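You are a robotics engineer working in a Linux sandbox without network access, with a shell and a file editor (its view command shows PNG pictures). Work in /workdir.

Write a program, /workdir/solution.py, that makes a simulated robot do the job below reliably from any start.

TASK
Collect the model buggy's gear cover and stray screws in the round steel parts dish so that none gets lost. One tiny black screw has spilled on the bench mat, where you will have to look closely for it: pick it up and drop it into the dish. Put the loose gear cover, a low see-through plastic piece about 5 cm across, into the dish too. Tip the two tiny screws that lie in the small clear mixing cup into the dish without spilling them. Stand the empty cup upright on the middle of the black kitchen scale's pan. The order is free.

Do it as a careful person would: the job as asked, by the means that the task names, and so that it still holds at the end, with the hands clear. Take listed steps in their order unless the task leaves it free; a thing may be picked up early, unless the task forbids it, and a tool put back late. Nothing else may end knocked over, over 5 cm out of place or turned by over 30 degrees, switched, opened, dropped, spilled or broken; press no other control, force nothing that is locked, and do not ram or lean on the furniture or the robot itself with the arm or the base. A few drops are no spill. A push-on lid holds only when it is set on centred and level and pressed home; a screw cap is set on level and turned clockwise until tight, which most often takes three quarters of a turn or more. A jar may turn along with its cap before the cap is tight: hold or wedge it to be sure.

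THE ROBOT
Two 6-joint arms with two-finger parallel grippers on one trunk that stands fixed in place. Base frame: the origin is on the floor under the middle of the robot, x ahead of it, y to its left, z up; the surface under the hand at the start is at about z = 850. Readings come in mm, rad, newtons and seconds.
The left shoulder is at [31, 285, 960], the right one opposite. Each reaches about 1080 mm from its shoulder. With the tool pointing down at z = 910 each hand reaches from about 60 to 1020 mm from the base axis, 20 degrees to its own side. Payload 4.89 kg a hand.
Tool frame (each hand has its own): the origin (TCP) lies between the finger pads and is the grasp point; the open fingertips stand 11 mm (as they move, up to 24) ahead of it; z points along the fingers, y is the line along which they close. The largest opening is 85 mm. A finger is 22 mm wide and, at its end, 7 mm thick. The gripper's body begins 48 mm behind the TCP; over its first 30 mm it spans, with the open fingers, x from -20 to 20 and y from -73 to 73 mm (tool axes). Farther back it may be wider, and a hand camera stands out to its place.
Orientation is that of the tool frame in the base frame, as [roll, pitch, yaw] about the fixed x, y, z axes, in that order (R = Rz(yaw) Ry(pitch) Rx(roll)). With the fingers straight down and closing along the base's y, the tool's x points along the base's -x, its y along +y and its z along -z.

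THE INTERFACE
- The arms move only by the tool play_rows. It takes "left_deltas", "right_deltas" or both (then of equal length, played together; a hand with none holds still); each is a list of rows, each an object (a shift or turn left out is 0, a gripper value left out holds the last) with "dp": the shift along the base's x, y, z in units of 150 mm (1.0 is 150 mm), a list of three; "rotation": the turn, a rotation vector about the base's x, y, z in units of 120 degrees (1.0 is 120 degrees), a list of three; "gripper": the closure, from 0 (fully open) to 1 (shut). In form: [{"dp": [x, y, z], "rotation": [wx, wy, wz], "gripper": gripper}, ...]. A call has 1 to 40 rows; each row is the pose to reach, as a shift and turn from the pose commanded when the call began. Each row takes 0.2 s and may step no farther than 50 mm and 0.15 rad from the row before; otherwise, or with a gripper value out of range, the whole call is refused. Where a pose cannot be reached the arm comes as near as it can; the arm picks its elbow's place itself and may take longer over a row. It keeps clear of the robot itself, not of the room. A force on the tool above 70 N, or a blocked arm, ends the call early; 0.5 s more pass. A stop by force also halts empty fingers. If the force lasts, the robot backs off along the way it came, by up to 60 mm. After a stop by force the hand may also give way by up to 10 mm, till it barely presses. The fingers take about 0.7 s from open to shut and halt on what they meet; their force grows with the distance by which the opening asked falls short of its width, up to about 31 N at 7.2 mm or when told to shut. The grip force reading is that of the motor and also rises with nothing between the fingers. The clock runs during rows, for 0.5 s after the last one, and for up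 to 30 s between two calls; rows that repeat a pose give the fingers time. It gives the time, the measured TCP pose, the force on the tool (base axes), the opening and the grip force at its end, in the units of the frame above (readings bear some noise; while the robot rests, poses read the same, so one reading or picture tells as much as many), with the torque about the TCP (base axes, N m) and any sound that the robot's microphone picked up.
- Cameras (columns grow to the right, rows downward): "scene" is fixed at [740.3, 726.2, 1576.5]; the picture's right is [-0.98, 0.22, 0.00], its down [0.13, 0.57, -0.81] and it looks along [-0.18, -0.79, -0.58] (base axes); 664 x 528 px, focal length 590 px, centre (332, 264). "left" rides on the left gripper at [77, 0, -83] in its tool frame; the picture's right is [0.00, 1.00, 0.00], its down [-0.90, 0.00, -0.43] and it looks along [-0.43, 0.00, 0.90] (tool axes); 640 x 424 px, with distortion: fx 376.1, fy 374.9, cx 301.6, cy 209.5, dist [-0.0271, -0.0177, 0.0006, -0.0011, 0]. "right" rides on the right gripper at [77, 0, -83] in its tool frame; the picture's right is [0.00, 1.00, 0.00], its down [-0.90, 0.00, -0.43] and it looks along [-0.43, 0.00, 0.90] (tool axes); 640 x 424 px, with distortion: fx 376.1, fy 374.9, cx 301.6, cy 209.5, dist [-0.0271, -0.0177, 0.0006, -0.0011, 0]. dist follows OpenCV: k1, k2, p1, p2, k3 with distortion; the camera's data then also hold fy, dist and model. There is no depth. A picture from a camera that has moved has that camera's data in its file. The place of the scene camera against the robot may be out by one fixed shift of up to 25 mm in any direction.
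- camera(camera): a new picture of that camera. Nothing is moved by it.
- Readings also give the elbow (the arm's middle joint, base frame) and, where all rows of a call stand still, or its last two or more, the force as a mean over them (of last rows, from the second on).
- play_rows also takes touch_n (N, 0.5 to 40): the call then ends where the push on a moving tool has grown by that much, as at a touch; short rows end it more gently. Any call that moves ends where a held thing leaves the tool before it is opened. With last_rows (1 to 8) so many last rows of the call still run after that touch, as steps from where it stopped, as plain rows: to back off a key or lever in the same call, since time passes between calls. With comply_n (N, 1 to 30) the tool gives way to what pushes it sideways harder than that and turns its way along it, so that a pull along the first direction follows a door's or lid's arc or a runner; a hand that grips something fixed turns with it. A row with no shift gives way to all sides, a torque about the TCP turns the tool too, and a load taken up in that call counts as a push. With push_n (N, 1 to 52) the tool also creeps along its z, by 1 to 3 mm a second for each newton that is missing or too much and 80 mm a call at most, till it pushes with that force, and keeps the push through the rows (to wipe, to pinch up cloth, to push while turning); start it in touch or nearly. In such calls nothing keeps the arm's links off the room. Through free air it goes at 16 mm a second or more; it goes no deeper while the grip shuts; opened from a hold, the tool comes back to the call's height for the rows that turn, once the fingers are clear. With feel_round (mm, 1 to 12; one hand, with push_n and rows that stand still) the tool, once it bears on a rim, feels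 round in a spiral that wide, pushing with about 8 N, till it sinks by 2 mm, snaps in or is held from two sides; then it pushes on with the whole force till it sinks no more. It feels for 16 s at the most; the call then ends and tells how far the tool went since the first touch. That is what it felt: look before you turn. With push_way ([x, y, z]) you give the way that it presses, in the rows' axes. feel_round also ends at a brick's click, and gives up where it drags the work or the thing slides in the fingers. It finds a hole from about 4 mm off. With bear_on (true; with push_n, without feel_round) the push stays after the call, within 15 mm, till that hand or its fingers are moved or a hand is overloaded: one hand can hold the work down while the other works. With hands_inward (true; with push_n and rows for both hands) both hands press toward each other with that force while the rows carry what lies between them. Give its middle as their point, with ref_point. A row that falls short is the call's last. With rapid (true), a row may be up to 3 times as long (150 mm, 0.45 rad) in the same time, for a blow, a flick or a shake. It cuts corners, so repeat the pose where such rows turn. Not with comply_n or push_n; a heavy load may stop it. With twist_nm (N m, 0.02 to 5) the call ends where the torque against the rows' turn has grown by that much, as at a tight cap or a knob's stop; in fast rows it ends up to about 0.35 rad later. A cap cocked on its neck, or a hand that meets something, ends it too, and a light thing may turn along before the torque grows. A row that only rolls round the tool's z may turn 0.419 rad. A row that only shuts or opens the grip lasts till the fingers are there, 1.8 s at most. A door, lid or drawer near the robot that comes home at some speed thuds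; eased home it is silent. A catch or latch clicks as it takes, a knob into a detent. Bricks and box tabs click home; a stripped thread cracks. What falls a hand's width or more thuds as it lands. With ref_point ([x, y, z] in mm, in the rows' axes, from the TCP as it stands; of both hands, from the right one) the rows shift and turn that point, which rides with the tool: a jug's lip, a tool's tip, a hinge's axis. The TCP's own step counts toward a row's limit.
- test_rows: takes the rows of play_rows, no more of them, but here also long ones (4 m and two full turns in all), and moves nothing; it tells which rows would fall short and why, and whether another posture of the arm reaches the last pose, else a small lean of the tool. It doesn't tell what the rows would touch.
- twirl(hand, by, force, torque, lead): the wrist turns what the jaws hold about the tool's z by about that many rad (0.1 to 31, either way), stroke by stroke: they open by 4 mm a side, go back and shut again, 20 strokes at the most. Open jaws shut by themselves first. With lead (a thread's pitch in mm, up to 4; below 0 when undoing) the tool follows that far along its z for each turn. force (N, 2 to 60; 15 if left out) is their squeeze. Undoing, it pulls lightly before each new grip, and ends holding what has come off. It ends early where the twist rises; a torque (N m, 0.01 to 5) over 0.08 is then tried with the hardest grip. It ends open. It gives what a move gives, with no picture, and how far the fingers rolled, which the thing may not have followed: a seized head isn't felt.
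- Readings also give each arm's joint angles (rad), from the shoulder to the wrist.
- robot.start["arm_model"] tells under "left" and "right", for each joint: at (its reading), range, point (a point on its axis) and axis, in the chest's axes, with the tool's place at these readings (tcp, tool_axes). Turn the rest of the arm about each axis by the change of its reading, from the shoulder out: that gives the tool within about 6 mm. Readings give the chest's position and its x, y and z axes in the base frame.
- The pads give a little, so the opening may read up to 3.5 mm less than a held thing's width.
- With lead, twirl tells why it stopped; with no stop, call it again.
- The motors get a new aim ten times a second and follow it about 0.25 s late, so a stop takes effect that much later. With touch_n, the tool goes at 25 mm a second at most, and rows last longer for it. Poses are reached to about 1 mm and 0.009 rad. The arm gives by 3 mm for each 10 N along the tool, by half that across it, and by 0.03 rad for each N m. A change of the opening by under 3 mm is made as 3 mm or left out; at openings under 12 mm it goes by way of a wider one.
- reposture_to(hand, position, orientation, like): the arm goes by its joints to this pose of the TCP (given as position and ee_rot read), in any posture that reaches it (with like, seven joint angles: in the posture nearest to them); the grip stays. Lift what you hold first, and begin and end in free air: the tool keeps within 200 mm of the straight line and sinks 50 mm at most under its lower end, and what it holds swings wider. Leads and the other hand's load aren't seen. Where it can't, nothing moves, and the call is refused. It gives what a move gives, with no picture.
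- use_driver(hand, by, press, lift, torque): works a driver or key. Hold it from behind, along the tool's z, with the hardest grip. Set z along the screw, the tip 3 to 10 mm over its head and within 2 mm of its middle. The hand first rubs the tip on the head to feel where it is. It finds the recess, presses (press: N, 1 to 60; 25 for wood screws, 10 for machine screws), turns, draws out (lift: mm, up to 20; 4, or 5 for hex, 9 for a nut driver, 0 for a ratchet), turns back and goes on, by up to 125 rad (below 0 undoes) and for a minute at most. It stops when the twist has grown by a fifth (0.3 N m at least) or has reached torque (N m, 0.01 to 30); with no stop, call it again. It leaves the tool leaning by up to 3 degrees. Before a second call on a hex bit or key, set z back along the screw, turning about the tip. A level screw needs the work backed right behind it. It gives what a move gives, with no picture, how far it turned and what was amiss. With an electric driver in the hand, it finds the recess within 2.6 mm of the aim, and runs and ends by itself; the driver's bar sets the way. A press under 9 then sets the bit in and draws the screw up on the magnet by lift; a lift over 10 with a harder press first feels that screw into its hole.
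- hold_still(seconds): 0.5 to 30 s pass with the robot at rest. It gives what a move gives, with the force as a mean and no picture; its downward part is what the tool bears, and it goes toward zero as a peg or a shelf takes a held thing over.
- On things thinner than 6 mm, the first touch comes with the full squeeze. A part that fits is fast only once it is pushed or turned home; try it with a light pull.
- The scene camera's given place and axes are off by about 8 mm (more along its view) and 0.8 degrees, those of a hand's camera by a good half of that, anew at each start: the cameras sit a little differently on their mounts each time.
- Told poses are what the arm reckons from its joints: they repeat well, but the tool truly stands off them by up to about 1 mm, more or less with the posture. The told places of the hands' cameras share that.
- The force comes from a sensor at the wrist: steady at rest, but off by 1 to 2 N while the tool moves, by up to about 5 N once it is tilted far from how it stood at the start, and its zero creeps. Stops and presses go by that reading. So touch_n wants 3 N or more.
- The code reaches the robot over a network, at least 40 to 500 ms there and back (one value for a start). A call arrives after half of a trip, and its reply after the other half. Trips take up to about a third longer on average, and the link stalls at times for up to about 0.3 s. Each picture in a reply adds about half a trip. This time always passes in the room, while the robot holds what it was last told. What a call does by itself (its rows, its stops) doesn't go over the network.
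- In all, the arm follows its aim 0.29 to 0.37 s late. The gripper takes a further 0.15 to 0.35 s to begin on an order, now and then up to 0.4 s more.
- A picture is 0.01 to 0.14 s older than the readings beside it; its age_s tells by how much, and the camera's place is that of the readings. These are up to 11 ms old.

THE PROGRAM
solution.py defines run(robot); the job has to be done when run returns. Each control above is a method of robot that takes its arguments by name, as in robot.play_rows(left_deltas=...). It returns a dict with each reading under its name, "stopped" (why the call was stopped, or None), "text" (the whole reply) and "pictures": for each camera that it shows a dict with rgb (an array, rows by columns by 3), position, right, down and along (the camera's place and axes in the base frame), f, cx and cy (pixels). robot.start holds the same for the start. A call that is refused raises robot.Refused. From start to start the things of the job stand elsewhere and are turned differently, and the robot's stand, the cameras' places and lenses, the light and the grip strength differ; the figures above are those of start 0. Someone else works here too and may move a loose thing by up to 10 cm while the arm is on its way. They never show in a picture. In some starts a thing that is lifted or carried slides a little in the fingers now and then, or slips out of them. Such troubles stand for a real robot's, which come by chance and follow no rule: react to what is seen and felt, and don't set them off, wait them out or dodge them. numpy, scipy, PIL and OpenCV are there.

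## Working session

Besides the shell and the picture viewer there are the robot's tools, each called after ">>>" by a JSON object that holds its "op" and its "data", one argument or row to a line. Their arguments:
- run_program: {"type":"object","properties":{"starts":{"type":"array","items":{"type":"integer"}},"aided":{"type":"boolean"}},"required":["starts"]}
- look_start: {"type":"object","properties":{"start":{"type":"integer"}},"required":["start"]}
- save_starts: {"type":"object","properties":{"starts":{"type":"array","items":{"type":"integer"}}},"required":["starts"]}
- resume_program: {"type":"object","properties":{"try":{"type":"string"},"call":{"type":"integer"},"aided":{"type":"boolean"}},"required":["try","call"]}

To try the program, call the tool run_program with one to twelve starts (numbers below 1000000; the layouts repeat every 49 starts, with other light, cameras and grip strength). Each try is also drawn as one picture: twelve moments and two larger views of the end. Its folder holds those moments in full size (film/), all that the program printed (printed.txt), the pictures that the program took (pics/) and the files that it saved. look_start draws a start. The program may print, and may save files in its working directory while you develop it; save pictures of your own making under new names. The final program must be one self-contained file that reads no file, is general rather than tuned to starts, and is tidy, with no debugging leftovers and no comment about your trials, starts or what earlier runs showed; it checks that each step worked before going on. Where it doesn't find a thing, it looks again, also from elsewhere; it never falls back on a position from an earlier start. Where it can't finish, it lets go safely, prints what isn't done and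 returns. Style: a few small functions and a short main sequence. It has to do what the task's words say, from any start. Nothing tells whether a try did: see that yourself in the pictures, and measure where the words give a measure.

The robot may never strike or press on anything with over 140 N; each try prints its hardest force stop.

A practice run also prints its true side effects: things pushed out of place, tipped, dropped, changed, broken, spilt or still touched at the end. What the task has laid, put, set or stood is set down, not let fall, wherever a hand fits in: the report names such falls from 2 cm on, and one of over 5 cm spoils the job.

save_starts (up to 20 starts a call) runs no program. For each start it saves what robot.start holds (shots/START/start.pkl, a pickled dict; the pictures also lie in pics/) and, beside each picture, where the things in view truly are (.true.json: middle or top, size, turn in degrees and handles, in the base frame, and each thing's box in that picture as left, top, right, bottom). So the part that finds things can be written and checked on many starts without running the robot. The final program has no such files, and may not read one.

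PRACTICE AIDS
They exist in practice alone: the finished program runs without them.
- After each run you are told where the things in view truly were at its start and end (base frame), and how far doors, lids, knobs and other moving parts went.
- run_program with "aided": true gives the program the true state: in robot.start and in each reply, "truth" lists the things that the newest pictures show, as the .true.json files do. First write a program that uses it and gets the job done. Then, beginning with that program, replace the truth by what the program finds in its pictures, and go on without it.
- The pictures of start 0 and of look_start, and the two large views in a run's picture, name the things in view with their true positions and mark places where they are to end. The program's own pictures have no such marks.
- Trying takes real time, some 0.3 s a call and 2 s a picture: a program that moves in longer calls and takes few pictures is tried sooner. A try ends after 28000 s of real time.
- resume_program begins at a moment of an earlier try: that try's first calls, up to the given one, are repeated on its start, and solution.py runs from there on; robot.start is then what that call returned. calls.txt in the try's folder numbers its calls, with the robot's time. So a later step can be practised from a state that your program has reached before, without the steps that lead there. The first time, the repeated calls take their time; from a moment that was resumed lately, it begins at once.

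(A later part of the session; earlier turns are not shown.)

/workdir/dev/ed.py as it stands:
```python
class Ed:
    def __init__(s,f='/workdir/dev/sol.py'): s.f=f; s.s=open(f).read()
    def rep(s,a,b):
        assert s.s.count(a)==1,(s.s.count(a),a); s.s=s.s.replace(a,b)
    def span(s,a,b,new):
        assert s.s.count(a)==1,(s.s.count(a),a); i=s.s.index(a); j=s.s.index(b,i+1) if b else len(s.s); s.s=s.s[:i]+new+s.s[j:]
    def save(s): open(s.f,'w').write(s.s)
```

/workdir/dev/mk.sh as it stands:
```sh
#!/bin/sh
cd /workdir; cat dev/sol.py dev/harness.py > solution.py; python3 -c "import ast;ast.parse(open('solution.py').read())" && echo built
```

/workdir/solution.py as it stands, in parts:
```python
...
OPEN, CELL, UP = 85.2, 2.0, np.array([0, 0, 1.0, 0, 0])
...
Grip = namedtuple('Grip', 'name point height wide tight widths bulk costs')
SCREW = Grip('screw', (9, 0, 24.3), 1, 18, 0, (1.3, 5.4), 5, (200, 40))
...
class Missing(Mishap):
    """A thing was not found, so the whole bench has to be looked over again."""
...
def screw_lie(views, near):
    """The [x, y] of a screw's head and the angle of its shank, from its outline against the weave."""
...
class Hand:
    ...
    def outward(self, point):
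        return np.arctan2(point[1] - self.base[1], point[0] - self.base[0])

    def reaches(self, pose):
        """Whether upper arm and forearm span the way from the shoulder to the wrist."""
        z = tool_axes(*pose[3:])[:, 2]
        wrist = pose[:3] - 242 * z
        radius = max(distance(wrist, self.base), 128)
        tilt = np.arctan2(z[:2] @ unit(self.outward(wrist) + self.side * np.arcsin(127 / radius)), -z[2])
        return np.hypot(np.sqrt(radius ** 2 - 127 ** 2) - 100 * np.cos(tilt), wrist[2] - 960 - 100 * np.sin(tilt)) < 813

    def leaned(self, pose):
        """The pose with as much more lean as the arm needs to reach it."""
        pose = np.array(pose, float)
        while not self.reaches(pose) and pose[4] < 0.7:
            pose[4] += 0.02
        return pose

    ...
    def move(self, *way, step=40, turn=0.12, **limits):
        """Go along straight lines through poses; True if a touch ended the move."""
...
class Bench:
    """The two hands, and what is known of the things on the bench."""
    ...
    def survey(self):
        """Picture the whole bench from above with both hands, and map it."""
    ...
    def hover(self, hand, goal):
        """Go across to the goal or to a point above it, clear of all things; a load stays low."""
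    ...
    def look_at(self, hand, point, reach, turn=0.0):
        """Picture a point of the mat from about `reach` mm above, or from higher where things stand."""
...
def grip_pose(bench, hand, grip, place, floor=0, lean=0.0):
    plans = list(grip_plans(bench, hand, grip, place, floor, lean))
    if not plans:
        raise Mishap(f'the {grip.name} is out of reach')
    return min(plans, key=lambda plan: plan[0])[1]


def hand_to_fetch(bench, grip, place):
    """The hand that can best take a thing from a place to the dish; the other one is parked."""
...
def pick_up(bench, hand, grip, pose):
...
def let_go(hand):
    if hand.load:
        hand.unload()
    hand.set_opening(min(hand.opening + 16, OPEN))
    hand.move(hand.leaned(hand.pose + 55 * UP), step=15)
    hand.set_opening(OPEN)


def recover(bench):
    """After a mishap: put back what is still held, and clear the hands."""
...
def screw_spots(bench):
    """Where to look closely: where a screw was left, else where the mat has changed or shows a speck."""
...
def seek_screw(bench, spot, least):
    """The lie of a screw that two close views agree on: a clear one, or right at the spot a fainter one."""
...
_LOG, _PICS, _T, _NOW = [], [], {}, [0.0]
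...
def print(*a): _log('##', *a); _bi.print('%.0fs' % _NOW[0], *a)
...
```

View /workdir/dev/m.png

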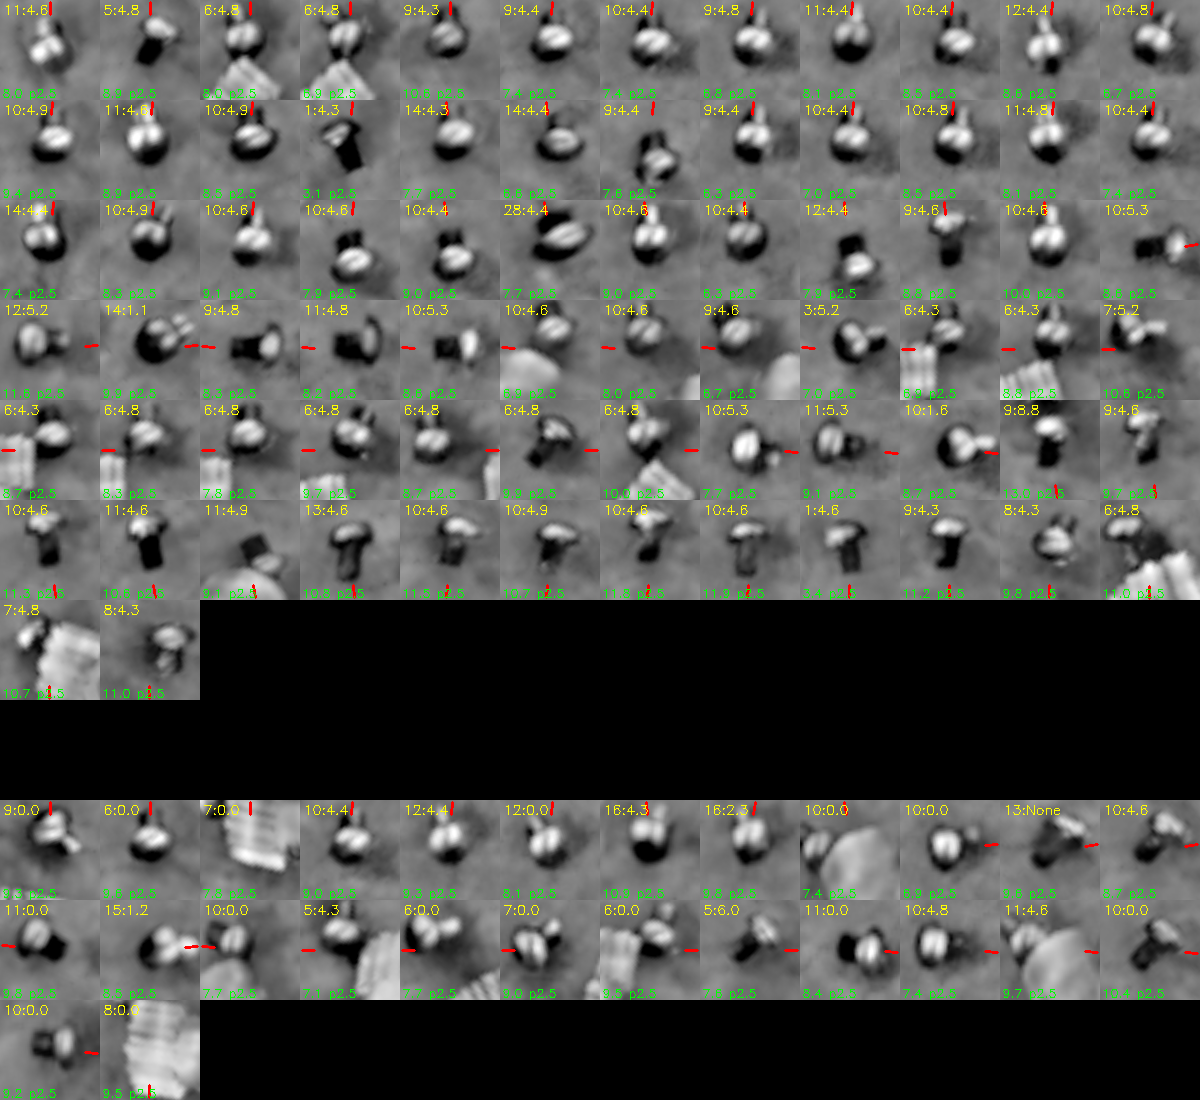

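```bash
cd /workdir/dev; python3 - <<'E'
from ed import Ed
e=Ed()
e.rep("SCREW = Grip('screw', (9, 0, 24.3), 1, 18, 0, (1.3, 5.4), 5, (200, 40))","SCREW = Grip('screw', (9.7, 0, 24.3), 1, 18, 0, (1.3, 5.4), 5, (150, 50))")
e.rep("skew = 0.3 * skew + abs(","skew = 0.6 * skew + abs(")
e.rep("hand.move(hand.pose - 0.8 * UP)","hand.move(hand.pose - 2 * UP)")
e.rep("hand.move(hand.pose + 6 * UP, step=1.5)","hand.move(hand.leaned(hand.pose + 7 * UP), step=1.5)")
e.rep('''        """The pose with as much more lean as the arm needs to reach it."""
        pose = np.array(pose, float)
        while not self.reaches(pose) and pose[4] < 0.7:
            pose[4] += 0.02
''','''        """The pose with as much more lean outward as the arm needs to reach it."""
        pose = np.array(pose, float)
        while not self.reaches(pose) and pose[4] < 0.7:
            turn = pose[3] - self.outward(pose)
            pose[3:] += (-0.04 * np.sign(turn), 0) if abs(turn) > 0.9 else (0, 0.02)
''')
e.rep('''    """Try a step until its own checks pass, with a new survey whenever something is missing."""
    unmapped = not bench.surveys
    for _ in range(tries):''','''    """Try a step until its own checks pass, with a new survey when something is missing or it keeps failing."""
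    unmapped = not bench.surveys
    for count in range(1, tries + 1):''')
e.rep("unmapped |= isinstance(mishap, Missing)","unmapped |= isinstance(mishap, Missing) or count % 6 == 0")
e.save()
E
cat > x_odd.py <<'E'

def _exp(robot):
    bench = Bench(robot); bench.survey()
    home = np.array(_T['kitchen scale pan']['top'][:2]) + [315, -235]
    k = int(abs(robot.start['left_position'][0]) * 10) % 2
    spots = [home + d for d in OFFS[k]]; play = Hand.move
    def fetch_to(target):
        for _ in range(8):
            try:
                for spot, least in screw_spots(bench):
                    screw = seek_screw(bench, spot, least)
                    if screw is not None: break
                else: raise Missing('not found')
                bench.places['screw'] = screw
                hand = hand_to_fetch(bench, SCREW, screw)
                screw = screw_lie([bench.look_at(hand, screw, 140, turn) for turn in (0.6, -0.6)], screw[:2])
                pick_up(bench, hand, SCREW, grip_pose(bench, hand, SCREW, screw))
                p = grip_pose(bench, hand, SCREW, np.r_[target, hand.outward(target)]) + 7 * UP
                bench.hover(hand, p); hand.move(p, step=5, touch_n=4); let_go(hand); return True
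            except Mishap as m:
                print(m, _T.get('motor screw', {}).get('centre'), _T.get('motor screw', {}).get('tilt')); recover(bench)
                if isinstance(m, Missing): bench.survey()
    for s in spots + [home]:
        if not fetch_to(s): print('gave up'); break
        print('put at', s)
_run = _exp
OFFS = [[(17, -135), (75, -60), (45, 70)], [(50, 75), (17, -135), (100, 20)]]
E
cd ..; sh dev/mk.sh; cat dev/x_odd.py >> solution.py
```

```text
built
```

>>> {"op": "run_program", "data": {
  "starts": [34,23,35],
  "aided": true
}}

```text
start 34: the program ran to its end; ended at 1517 s after 709 calls; force stops 0; side effects: none; picture: runs/035_start34/film.png
truly, at the start (base frame, mm): steel parts dish middle [580.0, -423.0, 871.0], turned -138.0 degrees; clear gear cover middle [796.0, 30.0, 858.0], turned -39.0 degrees; mixing cup middle [548.0, 60.0, 878.0], turned -131.0 degrees; kitchen scale pan top [608.0, 190.0, 868.0], turned -90.0 degrees; kitchen scale tare button middle [504.0, 135.0, 869.0], slid to -0.0 (shut 0.0, open 2.0); kitchen scale middle [590.0, 190.0, 859.0], turned -90.0 degrees; front suspension arm middle [786.0, 214.0, 875.0], turned to -0.1 degrees (shut -2.0, open 11.0); front suspension arm middle [788.0, 137.0, 875.0], turned to -0.1 degrees (shut -2.0, open 11.0); ribbed front wheel middle [788.0, 248.0, 877.0], turned -3.0 degrees; steering knuckle middle [790.0, 109.0, 877.0], turned to -0.0 degrees (shut -25.0, open 25.0); ribbed front wheel middle [790.0, 100.0, 877.0], turned 0.0 degrees; steering bellcrank middle [814.0, 186.0, 872.0], turned to -0.0 degrees (shut -25.0, open 25.0); steering bellcrank middle [815.0, 166.0, 872.0], turned to -0.0 degrees (shut -25.0, open 25.0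); drag link middle [829.0, 157.0, 879.0], slid to -0.0 (shut -6.0, open 6.0); battery pack middle [760.0, -310.0, 858.0], turned -102.0 degrees; servo horn middle [839.0, 165.0, 873.0], turned to -0.0 degrees (shut -30.0, open 30.0)
truly, at the end (base frame, mm): steel parts dish middle [674.0, -425.0, 871.0], turned -140.0 degrees; clear gear cover middle [796.0, 30.0, 858.0], turned -39.0 degrees; mixing cup middle [548.0, 60.0, 878.0], turned -131.0 degrees; kitchen scale pan top [608.0, 190.0, 868.0], turned -90.0 degrees; kitchen scale tare button middle [504.0, 135.0, 869.0], slid to -0.0 (shut 0.0, open 2.0)
truly, parts that move: kitchen scale tare button slides from 0 (shut) to 2 (open) mm: -0 at the start, -0 to -0 on the way, -0 at the end; front suspension arm turns from -2 (shut) to 11 (open) degrees: -0.1 at the start, -0.1 to -0.1 on the way, -0.1 at the end; front suspension arm turns from -2 (shut) to 11 (open) degrees: -0.1 at the start, -0.1 to -0.1 on the way, -0.1 at the end; steering knuckle turns from -25 (shut) to 25 (open) degrees: -0 at the start, -0 to -0 on the way, -0 at the end; steering bellcrank turns from -25 (shut) to 25 (open) degrees: -0 at the start, -0 to -0 on the way, -0 at the end; steering bellcrank turns from -25 (shut) to 25 (open) degrees: -0 at the start, -0 to -0 on the way, -0 at the end; drag link slides from -6 (shut) to 6 (open) mm: -0 at the start, -0 to -0 on the way, -0 at the end; servo horn turns from -30 (shut) to 30 (open) degrees: -0 at the start, -0 to -0 on the way, -0 at the end
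139s put at [973.  30.]
193s put at [ 940. -180.]
258s put at [1023.  -25.]
265s not found [1026.0, -23.0, 853.0] 180
520s not found [1026.0, -23.0, 853.0] 180
813s not found [1026.0, -23.0, 853.0] 180
1010s the arm cannot reach its place [1026.0, -23.0, 853.0] 180
1016s the arm cannot reach its place [1026.0, -23.0, 853.0] 180
1040s not found [1026.0, -23.0, 853.0] 180
1440s the fingers have no sound hold of the screw [1029.0, -17.0, 852.0] 68
1454s not found [1029.0, -17.0, 852.0] 74
1517s gave up
end 1517s 233 pics

start 23: the program ran to its end; ended at 368 s after 164 calls; force stops 0; side effects: none; picture: runs/035_start23/film.png
truly, at the start (base frame, mm): steel parts dish middle [533.0, -215.0, 871.0], turned -22.0 degrees; clear gear cover middle [777.0, 47.0, 858.0], turned 63.0 degrees; mixing cup middle [653.0, -54.0, 878.0], turned -24.0 degrees; kitchen scale pan top [608.0, 240.0, 868.0], turned -90.0 degrees; kitchen scale tare button middle [504.0, 185.0, 869.0], slid to -0.0 (shut 0.0, open 2.0); battery pack middle [760.0, -260.0, 858.0], turned -102.0 degrees; battery pack middle [765.0, -330.0, 858.0], turned -10.0 degrees
truly, at the end (base frame, mm): motor screw middle [917.0, 8.0, 853.0], turned 105.0 degrees; steel parts dish middle [533.0, -215.0, 871.0], turned -22.0 degrees; clear gear cover middle [777.0, 47.0, 858.0], turned 63.0 degrees; mixing cup middle [653.0, -54.0, 878.0], turned -24.0 degrees; kitchen scale pan top [608.0, 240.0, 868.0], turned -90.0 degrees; body clip middle [970.0, -10.0, 850.0], turned 165.0 degrees; pinion gear middle [892.0, 44.0, 854.0], turned 110.0 degrees; body clip middle [985.0, -4.0, 850.0], turned 169.0 degrees; cross wrench middle [865.0, -29.0, 854.0], turned -104.0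 degrees; antenna tube middle [907.0, 111.0, 852.0], turned -111.0 degrees; spiked rear wheel middle [967.0, 155.0, 880.0], turned 0.0 degrees; rear suspension arm middle [959.0, 183.0, 878.0], turned to -0.0 degrees (shut -2.0, open 11.0); motor shaft middle [840.0, -170.0, 887.0], turned to 0.0 degrees (shut 0.0, open 360.0); brushed motor middle [840.0, -170.0, 866.0], turned -90.0 degrees; ribbed front wheel middle [790.0, 150.0, 877.0], turned 0.0 degrees; run-in stand switch middle [941.0, -198.0, 880.0], slid to 0.0 (shut 0.0, open 8.0)
truly, parts that move: kitchen scale tare button slides from 0 (shut) to 2 (open) mm: -0 at the start, -0 to -0 on the way, -0 at the end; front suspension arm turns from -2 (shut) to 11 (open) degrees: -0.1 at the start, -0.1 to -0.1 on the way, -0.1 at the end; tie rod slides from -7 (shut) to 7 (open) mm: -0 at the start, -0 to -0 on the way, -0 at the end; servo tester switch slides from 0 (shut) to 8 (open) mm: 0 at the start, 0 to 0 on the way, 0 at the end; servo tester knob turns from -70 (shut) to 70 (open) degrees: -0 at the start, -0 to -0 on the way, -0 at the end; steering rack slides from -7 (shut) to 7 (open) mm: -0 at the start, -0 to -0 on the way, -0 at the end; steering bellcrank turns from -25 (shut) to 25 (open) degrees: -0 at the start, -0 to -0 on the way, -0 at the end; front suspension arm turns from -2 (shut) to 11 (open) degrees: -0.1 at the start, -0.1 to -0.1 on the way, -0.1 at the end
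166s put at [ 940. -130.]
249s put at [998. -55.]
297s put at [968.  75.]
368s put at [923.   5.]
end 368s 40 pics

start 35: the program ran to its end; ended at 3060 s after 1192 calls; force stops 0; side effects: none; picture: runs/035_start35/film.png
truly, at the start (base frame, mm): steel parts dish middle [570.0, -373.0, 871.0], turned -101.0 degrees; clear gear cover middle [999.0, -181.0, 858.0], turned -151.0 degrees; mixing cup middle [489.0, -134.0, 878.0], turned 154.0 degrees; kitchen scale pan top [608.0, 140.0, 868.0], turned -90.0 degrees; kitchen scale tare button middle [504.0, 85.0, 869.0], slid to -0.0 (shut 0.0, open 2.0); battery pack middle [760.0, -360.0, 858.0], turned -102.0 degrees; battery pack middle [765.0, -430.0, 858.0], turned -10.0 degrees
truly, at the end (base frame, mm): steel parts dish middle [570.0, -373.0, 871.0], turned -101.0 degrees; clear gear cover middle [999.0, -183.0, 858.0], turned -151.0 degrees; mixing cup middle [489.0, -134.0, 878.0], turned 154.0 degrees; kitchen scale pan top [608.0, 140.0, 868.0], turned -90.0 degrees; kitchen scale tare button middle [504.0, 85.0, 869.0], slid to -0.0 (shut 0.0, open 2.0); kitchen scale middle [590.0, 140.0, 859.0], turned -90.0 degrees
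truly, parts that move: kitchen scale tare button slides from 0 (shut) to 2 (open) mm: -0 at the start, -0 to -0 on the way, -0 at the end; servo tester switch slides from 0 (shut) to 8 (open) mm: 0 at the start, 0 to 0 on the way, 0 at the end; servo tester knob turns from -70 (shut) to 70 (open) degrees: -0 at the start, -0 to -0 on the way, -0 at the end; front suspension arm turns from -2 (shut) to 11 (open) degrees: -0.1 at the start, -0.1 to -0.1 on the way, -0.1 at the end; tie rod slides from -7 (shut) to 7 (open) mm: -0 at the start, -0 to -0 on the way, -0 at the end; steering bellcrank turns from -25 (shut) to 25 (open) degrees: -0 at the start, -0 to -0 on the way, -0 at the end; steering rack slides from -7 (shut) to 7 (open) mm: -0 at the start, -0 to -0 on the way, -0 at the end; pit stand turntable turns from 0 (shut) to 360 (open) degrees: 30 at the start, 30 to 30 on the way, 30 at the end
159s put at [ 940. -230.]
221s put at [ 998. -155.]
224s not found [1013.0, -150.0, 852.0] 74
454s not found [1013.0, -150.0, 852.0] 74
727s not found [1013.0, -150.0, 852.0] 74
1047s not found [1013.0, -150.0, 852.0] 74
1480s not found [1013.0, -150.0, 852.0] 74
1943s not found [1013.0, -150.0, 852.0] 74
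2432s not found [1013.0, -150.0, 852.0] 74
2992s not found [1013.0, -150.0, 852.0] 74
3060s gave up
end 3060s 417 pics
```

```bash
cd /workdir; wc -l dev/sol.py; cat dev/sol.py | sed -n 1,480p
```

```text
925 dev/sol.py
"""Collect the stray screws and the gear cover in the parts dish, and stand the cup on the scale.

Lengths are in mm and angles in rad. A hand's pose is [x, y, z, heading, lean]: at lean 0 the
fingers point down and close across the heading; a lean swings their tips toward the heading.
Things are found by the way in which they hide or veil the weave of the bench mat.
"""
from collections import Counter, namedtuple
from contextlib import suppress
from functools import cached_property
from itertools import combinations, product, zip_longest

import cv2
import numpy as np
from scipy import ndimage as ndi
from scipy.optimize import least_squares
from scipy.spatial.transform import Rotation as Rot

MAT = 850.0
WEAVE = np.array([[0.0269, 0.0806], [0.0806, -0.0269]])  # the mat's checks, in cycles per mm
DISH_FLOOR, DISH_RIM, PAN_HEIGHT, CUP_HEIGHT = 14, 42, 18, 55  # above the mat
PAN_AHEAD = 18  # the pan's middle from the scale's, away from the display
CAMERA = np.array([77.0, 0.0, -83.0])  # in the tool frame
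CUP_LEAN, POUR_TILT, LYING = np.radians([50, 123, 84])  # the hand's lean at an upright cup; tilts of the cup
FAINT, CLEAR = 1.25, 2.9  # scores of a speck that may be a screw
NO_BENCH = 1  # marks the height map before the bench's edge, where nothing stands but no mat lies
OPEN, CELL, UP = 85.2, 2.0, np.array([0, 0, 1.0, 0, 0])
SURVEY = [(400, 390, 1130, 0), (560, 390, 1130, 0.3), (720, 390, 1130, 0), (860, 370, 1130, -0.3),
          (850, 130, 1130, -0.5), (720, 130, 1130, -0.3), (600, 130, 1130, -0.25), (560, 130, 1130, -0.25),
          (560, 130, 1130, 0), (540, 90, 1070, 0), (520, 130, 1070, 0.3), (400, 130, 1130, -0.3)]

# How a thing is held: the tool point that comes to it, that point's height, the opening before the grip
# and in it, the widths that prove a sound hold, the radius of the load, and the costs of lean and skew.
Grip = namedtuple('Grip', 'name point height wide tight widths bulk costs')
SCREW = Grip('screw', (9.7, 0, 24.3), 1, 18, 0, (1.3, 5.4), 5, (150, 50))
CUP = Grip('cup', (0, 0, 3), 37, 70, 37, (38.5, 52), 45, (60, 0))
FALLEN_CUP = Grip('cup', (0, 0, 11), 21, 70, 35, (36.5, 52), 45, (60, 0))
COVER = Grip('cover', (0, 0, 22.5), 2, 70, 25, (27.5, 60), 35, (60, 10))


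class Mishap(Exception):
    """A step went wrong and has to be begun again."""


class Missing(Mishap):
    """A thing was not found, so the whole bench has to be looked over again."""


class Places(dict):
    def __missing__(self, name):
        raise Missing(f'the {name} was not found')


# ---------------------------------------------------------------- geometry

def unit(angle):
    return np.array([np.cos(angle), np.sin(angle)])


def distance(a, b):
    return np.linalg.norm(np.asarray(a)[..., :2] - np.asarray(b)[..., :2], axis=-1)


def tool_axes(heading, lean):
    return Rot.from_euler('yz', [-lean, heading]).as_matrix() @ np.diag([-1.0, 1.0, -1.0])


def grid(centre, half, step):
    spans = [np.arange(-h, h + step / 2, step) + c for c, h in zip(centre, np.broadcast_to(half, 2))]
    return np.stack(np.meshgrid(*spans, indexing='ij'), -1)


CHART, FINE_CHART = (grid((700, -50), (460, 600), step) for step in (CELL, 1))  # the mapped part of the bench
PATCH = grid((0, 0), 170, CELL)  # the ground of a template


def chart_value(layer, points):
    cells = np.moveaxis(points[..., :2] - CHART[0, 0], -1, 0) / CELL
    return ndi.map_coordinates(layer, cells, order=0, mode='nearest')


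def ring(inner, outer, points=PATCH):
    return (distance(points, (0, 0)) >= inner) & (distance(points, (0, 0)) <= outer)


def box(length, width, angle, points=PATCH):
    along, across = points @ unit(angle), points @ unit(angle + np.pi / 2)
    return (np.abs(along) <= length / 2) & (np.abs(across) <= width / 2)


def oval(length, width, angle, points=PATCH):
    return np.hypot(points @ unit(angle) / length, points @ unit(angle + np.pi / 2) / width) <= 0.5


def subdivide(poses, step, turn):
    """The way from the first pose through the others, in steps of limited shift and turn."""
    way = []
    for a, b in zip(poses, poses[1:]):
        count = max(np.linalg.norm((b - a)[:3]) / step, np.linalg.norm((b - a)[3:]) / turn, 1)
        way += list(np.linspace(a, b, int(np.ceil(count)) + 1)[1:])
    return way


def gripper_hull(opening):
    """Points on the fingers, their links, the palm, the camera and the wrist, in the tool frame."""
    tip, half = np.interp(opening, [17, 42, 68, 85], [24.3, 22.2, 16.8, 11.1]), opening / 2
    parts = [((-11, 0, 11), (half, half + 9), tip), ((-11, 11), (half, half + 20), tip - 36),
             ((-20, 0, 20), (0, 25, 45, 62 + opening / 8), tip - 58), ((-56, -30, 30), (0, 25), -84),
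             ((65, 88), (0, 22), -85), ((100,), (0, 22), -106), ((-60, 0, 60), (0, 30, 60), -200)]
    return np.array([(x, side * y, z) for xs, ys, z in parts for x in xs for y in ys for side in (1, -1)])


# ---------------------------------------------------------------- pictures

def blur(image, sigma):
    return cv2.GaussianBlur(image.astype(np.float32), (0, 0), sigma)


def local_mean(image, where, sigma):
    return blur(image * where, sigma) / (blur(where, sigma) + 1e-9)


def over(layer, region):
    """The mean of a layer under a template's region, for every place of the template."""
    return cv2.filter2D(layer, -1, region / region.sum(), borderType=cv2.BORDER_CONSTANT)


def peaks(score, points, least, apart):
    """The places of a score's local maxima, best first."""
    top = (score == ndi.maximum_filter(score, apart)) & (score > least)
    return list(points[top][np.argsort(-score[top])])


class View:
    """A hand camera's picture. `mount` corrects the camera's place: a shift, and a turn times 500."""

    def __init__(self, picture, mount, opening, bulk):
        self.picture, self.mount = picture, mount
        v, u = np.indices(picture['rgb'].shape[:2])
        side, gap = np.abs(u - picture['cx']), 1.55 * opening - 12
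        fingers = (v > 240) & (side > gap) & (side < gap + 85 + 1.6 * (v - 240))
        self.free = ~fingers & (np.hypot(side, v - 327) >= 3.7 * bulk)

    def frame(self, mount=None):
        mount = self.mount if mount is None else mount
        axes = np.array([self.picture[key] for key in ('right', 'down', 'along')], float).T
        return self.picture['position'] + axes @ mount[:3], axes @ Rot.from_rotvec(mount[3:] / 500).as_matrix()

    def flat(self, points, height=0):
        """The log colours of a level grid of points, and which of them are seen."""
        (eye, axes), lens = self.frame(), self.picture
        drop, step = eye[2] - MAT - height, points[1, 0, 0] - points[0, 0, 0]
        x, y, z = np.moveaxis((points - eye[:2]) @ axes[:2] - drop * axes[2], -1, 0)
        x, y = x / np.maximum(z, 1), y / np.maximum(z, 1)
        k1, k2, p1, p2, k3 = lens['dist']
        r2 = np.minimum(x * x + y * y, 2)
        gain = 1 + r2 * (k1 + r2 * (k2 + r2 * k3))
        u = (x * gain + 2 * p1 * x * y + p2 * (r2 + 2 * x * x)) * lens['f'] + lens['cx']
        v = (y * gain + 2 * p2 * x * y + p1 * (r2 + 2 * y * y)) * lens['fy'] + lens['cy']
        source = np.dstack([blur(lens['rgb'], max(150 * step / drop, 0.3)), self.free])
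        flat = cv2.remap(source, u.astype(np.float32), v.astype(np.float32), cv2.INTER_LINEAR)
        return np.log(flat[..., :3] + 15), (flat[..., 3] > 0.99) & (r2 < 2) & (distance(points, eye) < 1.9 * drop)

    def relief(self, points):
        """The fine light and shade on the mat, and where it is seen."""
        rgb, seen = self.flat(points)
        grey, step = rgb.mean(2), points[1, 0, 0] - points[0, 0, 0]
        return (grey - local_mean(grey, seen, 6 / step)) * seen, seen

    @cached_property
    def layers(self):
        """For each cell of the chart: is it seen, bare mat, veiled by clear plastic, bright?"""
        rgb, seen = self.flat(CHART)
        grey, relief = rgb.mean(2), self.relief(CHART)[0]

        def mean(image, mm=4.5, where=seen):
            return local_mean(image, where, mm / CELL)

        waves = [2 * np.pi * CHART @ k for k in WEAVE]
        weave = np.minimum(*[np.hypot(mean(relief * np.cos(w)), mean(relief * np.sin(w))) for w in waves])
        purity = 2 * weave / np.sqrt(mean(relief ** 2) + 1e-4)
        mat = ndi.minimum_filter((purity > 0.75) & seen, 5)
        mat &= weave > 0.85 * mean(weave, 40, mat)
        woven = weave > 0.68 * mean(weave, 30, mat)
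        lift = mean(grey) - mean(grey, 30, mat)
        tint = np.hypot(*[mean(hue, 3) - mean(hue, 30, mat) for hue in np.moveaxis(np.diff(rgb), -1, 0)])
        kinds = [seen, woven & (purity > 0.62), ~woven & (lift > 0.08) & (tint < 0.16), lift > 0.4]
        return (np.dstack(kinds) & ndi.minimum_filter(seen, 5)[..., None]).astype(np.uint8)

    def layers_at(self, height):
        """The layers as they lie behind the points of a level plane."""
        eye = self.frame()[0]
        zoom = 1 - height / (eye[2] - MAT)
        row, column = (1 - zoom) * (eye[:2] - CHART[0, 0]) / CELL
        return cv2.warpAffine(self.layers, np.array([[zoom, 0, column], [0, zoom, row]]), CHART.shape[1::-1])


def calibrate(views):
    """Fit a camera's mount so that the weave lies alike in all its views, from near pairs to far."""
    mount, corners = views[0].mount, np.argwhere(np.ones((46, 60)))[:, ::-1].astype(np.float32) * 10

    def apart(a, b):
        (p, s), (q, t) = a.frame(), b.frame()
        return np.linalg.norm(p - q) + 300 * Rot.from_matrix(s @ t.T).magnitude()

    def rays(view, cells):
        eye, axes = view.frame()
        return (np.c_[CHART[0, 0] + CELL * cells[:, ::-1], np.full(len(cells), MAT)] - eye) @ axes

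    def landing(view, directions, trial):
        eye, axes = view.frame(trial)
        directions = directions @ axes.T
        return eye[:2] + directions[:, :2] * (MAT - eye[2]) / directions[:, 2:]

    def misfit(change):
        trial = mount + change
        gaps = [(landing(a, p, trial) - landing(b, q, trial)).ravel() for a, b, p, q in pairs]
        return np.concatenate(gaps + [0.05 * trial])

    mount[:] = 0
    for reach in (105, 180, 270, 340):
        pairs, reliefs = [], {view: view.relief(CHART) for view in views}
        for a, b in (pair for pair in combinations(views, 2) if apart(*pair) < reach):
            shared = ndi.minimum_filter(reliefs[a][1] & reliefs[b][1], 19)
            p = corners[shared[:460:10, :600:10].ravel()]
            if len(p) > 10:
                images = [np.clip(128 + 150 * reliefs[view][0], 0, 255).astype(np.uint8) for view in (a, b)]
                q, found, error = cv2.calcOpticalFlowPyrLK(*images, p, None, winSize=(17, 17), maxLevel=0)
                good = (found[:, 0] > 0) & (error[:, 0] < 14)
                pairs.append((a, b, rays(a, p[good]), rays(b, q[good])))
        fit = least_squares(misfit, np.zeros(6), bounds=(-30 - mount, 30 - mount), loss='cauchy', f_scale=0.5)
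        mount += 0.999 * fit.x
    if np.median(np.abs(fit.fun)) > 0.8:
        raise Mishap('the views of the mat do not fit together')


def level(views, height):
    """The views' vote, from -1 to 1, on a level plane: is a point filled, veiled, bright?"""
    seen, bare, veiled, bright = np.moveaxis(sum(v.layers_at(height).astype(np.float32) for v in views), -1, 0)
    return np.array([seen - 2 * bare, 2 * veiled - seen, 2 * bright - seen]) / np.maximum(seen, 1)


def skyline(views):
    """How high things may stand in each cell: up to where some view sees bare mat behind them."""
    standing = np.array([~np.any([v.layers_at(h)[..., 1] for v in views], 0) for h in range(0, 240, 6)])
    tops = 6.0 * np.logical_and.accumulate(standing).sum(0)
    tops[:np.argmax(np.mean(tops == 0, 1) > 0.3) + 3] = NO_BENCH
    return tops


# ---------------------------------------------------------------- finding things

def match_dish(views):
    filled, bright = level(views, DISH_RIM)[0], level(views, DISH_FLOOR)[2]
    yield (over(filled, ring(62, 80)) - over(filled, ring(82, 96)) + over(bright, ring(0, 58))) / 3, 0


def match_scale(views):
    filled = level(views, PAN_HEIGHT)[0]
    for angle in np.radians(range(-90, 90, 5)):
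        yield (over(filled, box(226, 176, angle)) - over(filled, box(256, 206, angle) & ~box(230, 180, angle))) / 2, angle


def match_cup(views):
    (filled, mouth, _), foot = level(views, CUP_HEIGHT - 2), level(views, 4)[1]
    yield (over(mouth, ring(0, 22)) + over(foot, ring(0, 16)) - over(filled, ring(25, 35))) / 3, 0


def match_cover(views):
    filled, veiled, _ = level(views, 4)
    for angle in np.radians(range(-90, 90, 15)):
        inside, around = oval(56, 40, angle), oval(80, 64, angle) & ~oval(62, 46, angle)
        yield (over(filled + veiled, inside) - over(filled, around)) / 3, angle


# For each thing: its templates, the least score from close by, the range to look from, and the aims along the heading.
THINGS = {'dish': (match_dish, 0.27, 225, [0]), 'scale': (match_scale, 0.7, 380, [-55, 55]),
          'cup': (match_cup, 0.65, 195, [0]), 'cover': (match_cover, 0.58, 170, [0])}


def find(name, views, allowed):
    """A thing's [x, y, angle] at its best match in the allowed cells, or None."""
    match, least = THINGS[name][:2]
    least = 0.46 if len(views) > 2 else least
    score, angle = max(((score * allowed, angle) for score, angle in match(views)), key=lambda m: m[0].max())
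    return np.r_[peaks(score, CHART, least, 9)[0], angle] if score.max() > least else None


def pan_way(scale, views):
    """The pan lies off the scale's middle, away from the display, which is bright in every view."""
    bright = level(views, PAN_HEIGHT)[2] > 0.7
    ends = [way * unit(scale[2]) for way in (1, -1)]
    display = [bright[box(24, 56, scale[2], CHART - scale[:2] + 80 * end)].mean() for end in ends]
    return ends[int(display[1] > display[0] + 0.1)]


def without_weave(relief, bare, step):
    """Flatten the peaks that the bare mat's pattern makes in a relief's spectrum."""
    def smooth(spectrum, width):
        return ndi.gaussian_filter(spectrum, width * step * np.array(bare.shape), mode='wrap')

    power = smooth(np.abs(np.fft.fft2(relief * blur(bare, 4 / step) ** 2)) ** 2, 0.008) + 1e-9
    gain = np.minimum(1, 1.2 * np.exp(smooth(np.log(power), 0.05)) / power)
    return np.fft.ifft2(np.fft.fft2(relief) * gain).real


def oddness(view, points, earlier=None):
    """What is left of a view without the weave, or without an earlier view, as multiples of the usual rest."""
    relief, seen = view.relief(points)
    step, bare = points[1, 0, 0] - points[0, 0, 0], chart_value(view.layers[..., 1], points) > 0
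    if not bare.any():
        return 0 * relief, bare
    rest = without_weave(relief, bare, step) if earlier is None else relief - earlier.relief(points)[0]
    return rest / (np.median(np.abs(rest[bare])) + 1e-9), ndi.minimum_filter(seen, int(12 / step), mode='constant')


def screws_on_mat(views, points, least, earlier=()):
    """Small, mostly dark specks that stand out from bare mat all round them, best first."""
    step, speck, stir, count = points[1, 0, 0] - points[0, 0, 0], 0, 0, 0
    for view, before in zip_longest(views, earlier):
        rest, seen = oddness(view, points, before)
        speck += seen * np.log(blur(rest ** 2 * np.where(rest < 0, 1, 0.3), 1.3 / step) + 1)
        stir += seen * np.log(blur(rest ** 2, 1.3 / step) + 1)
        count += seen
    enough, count = count > len(views) // 10, np.maximum(count, 1)
    around = cv2.dilate(np.where(enough, stir / count, 4), ring(6.5, 10, grid((0, 0), 10, step)).astype(np.uint8))
    score = np.exp((speck / count - np.maximum(around, 2.5)) / 2)
    bare = np.all([chart_value(over(level(group, 0)[0], ring(10, 20)), points) < -0.3 for group in (views, earlier) if group], 0)
    return peaks(score * bare * enough, points, least, int(12 / step))


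def screw_lie(views, near):
    """The [x, y] of a screw's head and the angle of its shank, from its outline against the weave."""
    points, patch, fits = grid(near, 48, 0.25), grid((0, 0), 5, 0.25), []
    marks = [np.minimum(np.abs(oddness(view, points)[0]), 14) * (distance(points, near) < 7) for view in views]
    slant = np.mean([(near - eye[:2]) / (eye[2] - MAT) for eye, _ in (view.frame() for view in views)], 0)
    for angle in np.radians(range(0, 360, 10)):
        shape = oval(3.6, 4.4, angle, patch + unit(angle)) | box(4, 2.2, angle, patch - unit(angle))
        scores = [over(mark, shape) for mark in marks]
        middle = np.mean([points.reshape(-1, 2)[score.argmax()] for score in scores], 0) - slant
        fits.append((sum(score.max() for score in scores), np.r_[middle - 0.8 * unit(angle), angle]))
    return max(fits, key=lambda fit: fit[0])[1]


def screws_on_floor(view, centre, radius, height, least):
    """Round dark spots on the light floor of the dish or the cup."""
    points = grid(centre, radius + 8, 0.5)
    grey = view.flat(points, height)[0].mean(2)
    xx, yy, xy = (2.8 ** 2 * ndi.gaussian_filter(grey, 2.8, order) for order in ((2, 0), (0, 2), (1, 1)))
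    hollow = (xx + yy) / 2 - np.hypot((xx - yy) / 2, xy)
    return peaks(hollow * (distance(points, centre) < radius), points, least, 11)


def outline(body, eye, height, bands):
    """The bands inside and outside the outline of a resting body, as an eye sees it on a level plane."""
    shade = eye[:2] + (body[:, :2] - eye[:2]) * (eye[2] - height) / (eye[2] - body[:, 2:] + body[:, 2].min())
    hull = cv2.convexHull(np.round(8 * (shade[:, ::-1] + 56)).astype(np.int32))
    inside = cv2.fillConvexPoly(np.zeros((113, 113), np.uint8), hull, 1, shift=3) > 0
    return inside & ~ndi.binary_erosion(inside, None, bands[0]), ~inside & ndi.binary_dilation(inside, None, bands[1])


def best_lie(views, near, radius, floor, circles, lies, bands, darken=1):
    """The score, [x, y, angle] and tilt at which a light body, spanned by circles (x, radius, z), best fits the views."""
    hull = np.array([[x + r * np.cos(t), r * np.sin(t), z] for x, r, z in circles for t in np.arange(0, 6.3, 0.2)])
    points, height, fits = grid(near, radius + 55, 1), 0.44 * np.ptp(hull[:, 2]), []
    flats = [view.flat(points, floor + height) for view in views]
    greys = [np.where(seen, ndi.minimum_filter(rgb.mean(2), darken), np.median(rgb[seen])) for rgb, seen in flats]
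    for angle, tilt in lies:
        body = Rot.from_euler('yz', [tilt, angle]).apply(hull)
        regions = [outline(body, view.frame()[0] - [*near[:2], MAT + floor], height, bands) for view in views]
        score = np.mean([over(grey, inner) - over(grey, outer) for grey, (inner, outer) in zip(greys, regions)], 0)
        score[distance(points, near) > radius] = -1
        fits.append((score.max(), np.r_[points.reshape(-1, 2)[score.argmax()], angle], tilt))
    return max(fits, key=lambda fit: fit[0])


def cup_lie(views, near, floor):
    """The best of the cup's fits on its foot, on its mouth and on its side, each followed up from a point."""
    def fit(lies, place=near):
        for radius in (55, 25, 14):
            score, place, tilt = best_lie(views, place, radius, floor, [(0, 17, -27.5), (0, 22.5, 27.5)], lies, (3, 3))
        return score, place, tilt

    kinds = [(0, 0)], [(0, np.pi)], [(angle, LYING) for angle in np.radians(range(0, 360, 10))]
    return max(map(fit, kinds), key=lambda lie: lie[0])


def cover_lie(view, near):
    circles = [(-5.5, 19.5, 0), (-5.5, 17.5, 11), (16, 12, 0), (16, 9.5, 11)]
    return best_lie([view], near, 16, 0, circles, [(angle, 0) for angle in np.radians(range(0, 360, 10))], (30, 12), 3)[1]


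def cover_in_dish(view, dish):
    """Whether the dish's smooth floor shows more fine edges than a few screws can make."""
    points = grid(dish, 64, 0.5)
    grey = view.flat(points, DISH_FLOOR + 4)[0].mean(2)
    edges = blur(np.abs(blur(grey, 1) - blur(grey, 2)), 1) > 0.01
    return edges[distance(points, dish) < 52].mean() > 0.06


# ---------------------------------------------------------------- moving

class Hand:
    def __init__(self, robot, name, side, places):
        self.robot, self.name, self.side, self.places = robot, name, side, places
        self.base, self.mount = np.array([60.0, 420.0 * side]), np.zeros(6)
        self.load = self.taken_at = None
        self.read(robot.start)

    def read(self, reply):
        self.axes = Rot.from_euler('xyz', reply[self.name + '_ee_rot']).as_matrix()
        heading = np.arctan2(-self.axes[0, 1], self.axes[1, 1])
        lean = np.arctan2(self.axes[:2, 2] @ unit(heading), -self.axes[2, 2])
        self.pose = np.r_[reply[self.name + '_position'], heading, lean]
        self.opening = reply[self.name + '_grip_width']

    @property
    def bulk(self):
        return self.load.bulk if self.load else 0

    def look(self):
        picture = self.robot.camera(camera=self.name)['pictures'][self.name]
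        return View(picture, self.mount, self.opening, self.bulk)

    def outward(self, point):
        return np.arctan2(point[1] - self.base[1], point[0] - self.base[0])

    def reaches(self, pose):
        """Whether upper arm and forearm span the way from the shoulder to the wrist."""
        z = tool_axes(*pose[3:])[:, 2]
        wrist = pose[:3] - 242 * z
        radius = max(distance(wrist, self.base), 128)
        tilt = np.arctan2(z[:2] @ unit(self.outward(wrist) + self.side * np.arcsin(127 / radius)), -z[2])
        return np.hypot(np.sqrt(radius ** 2 - 127 ** 2) - 100 * np.cos(tilt), wrist[2] - 960 - 100 * np.sin(tilt)) < 813

    def leaned(self, pose):
        """The pose with as much more lean outward as the arm needs to reach it."""
        pose = np.array(pose, float)
        while not self.reaches(pose) and pose[4] < 0.7:
            turn = pose[3] - self.outward(pose)
            pose[3:] += (-0.04 * np.sign(turn), 0) if abs(turn) > 0.9 else (0, 0.02)
        return pose

    def row(self, pose):
        rotation = Rot.from_matrix(tool_axes(*pose[3:]) @ self.axes.T).as_rotvec()
        return {'dp': list((pose - self.pose)[:3] / 150), 'rotation': list(rotation / np.radians(120))}

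    def play(self, rows, **limits):
        """Play rows and tell whether they ended at a touch; any other stop is a mishap."""
        try:
            reply = self.robot.play_rows(**{self.name + '_deltas': rows}, **limits)
        except self.robot.Refused as refusal:
            raise Mishap(f'a move was refused: {refusal}') from None
        self.read(reply)
        stop = reply['stopped'] or ''
        if self.load and ('left the tool' in stop or self.opening < self.load.widths[0] - 1):
            raise Mishap(f'the {self.unload()} slipped out of the fingers')
        if stop and 'as was asked' not in stop:
            raise Mishap(stop)
        return bool(stop)

    def move(self, *way, step=40, turn=0.12, **limits):
        """Go along straight lines through poses; True if a touch ended the move."""
        for slack in (0.2, 3, 3, 3, 4):
            if all(np.linalg.norm((pose - self.pose) * [1, 1, 1, 50, 50]) < slack for pose in way):
                return False
            poses = subdivide([self.pose, *way], step, turn)
            rows = [self.row(pose) for pose in poses[:38]]
            if self.play(rows + rows[-1:], **limits):
                return True
            way = poses[38:] or poses[-1:]
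        raise Mishap('the arm cannot reach its place')

    def unload(self):
        """Take the load to lie under the fingers from now on, and give its name."""
        grip, self.load = self.load, None
        self.places[grip.name] = np.r_[(self.pose[:3] + self.axes @ grip.point)[:2], 0]
        return grip.name

    def set_opening(self, opening):
        self.play([{'gripper': 1 - opening / OPEN}] * 4)
```

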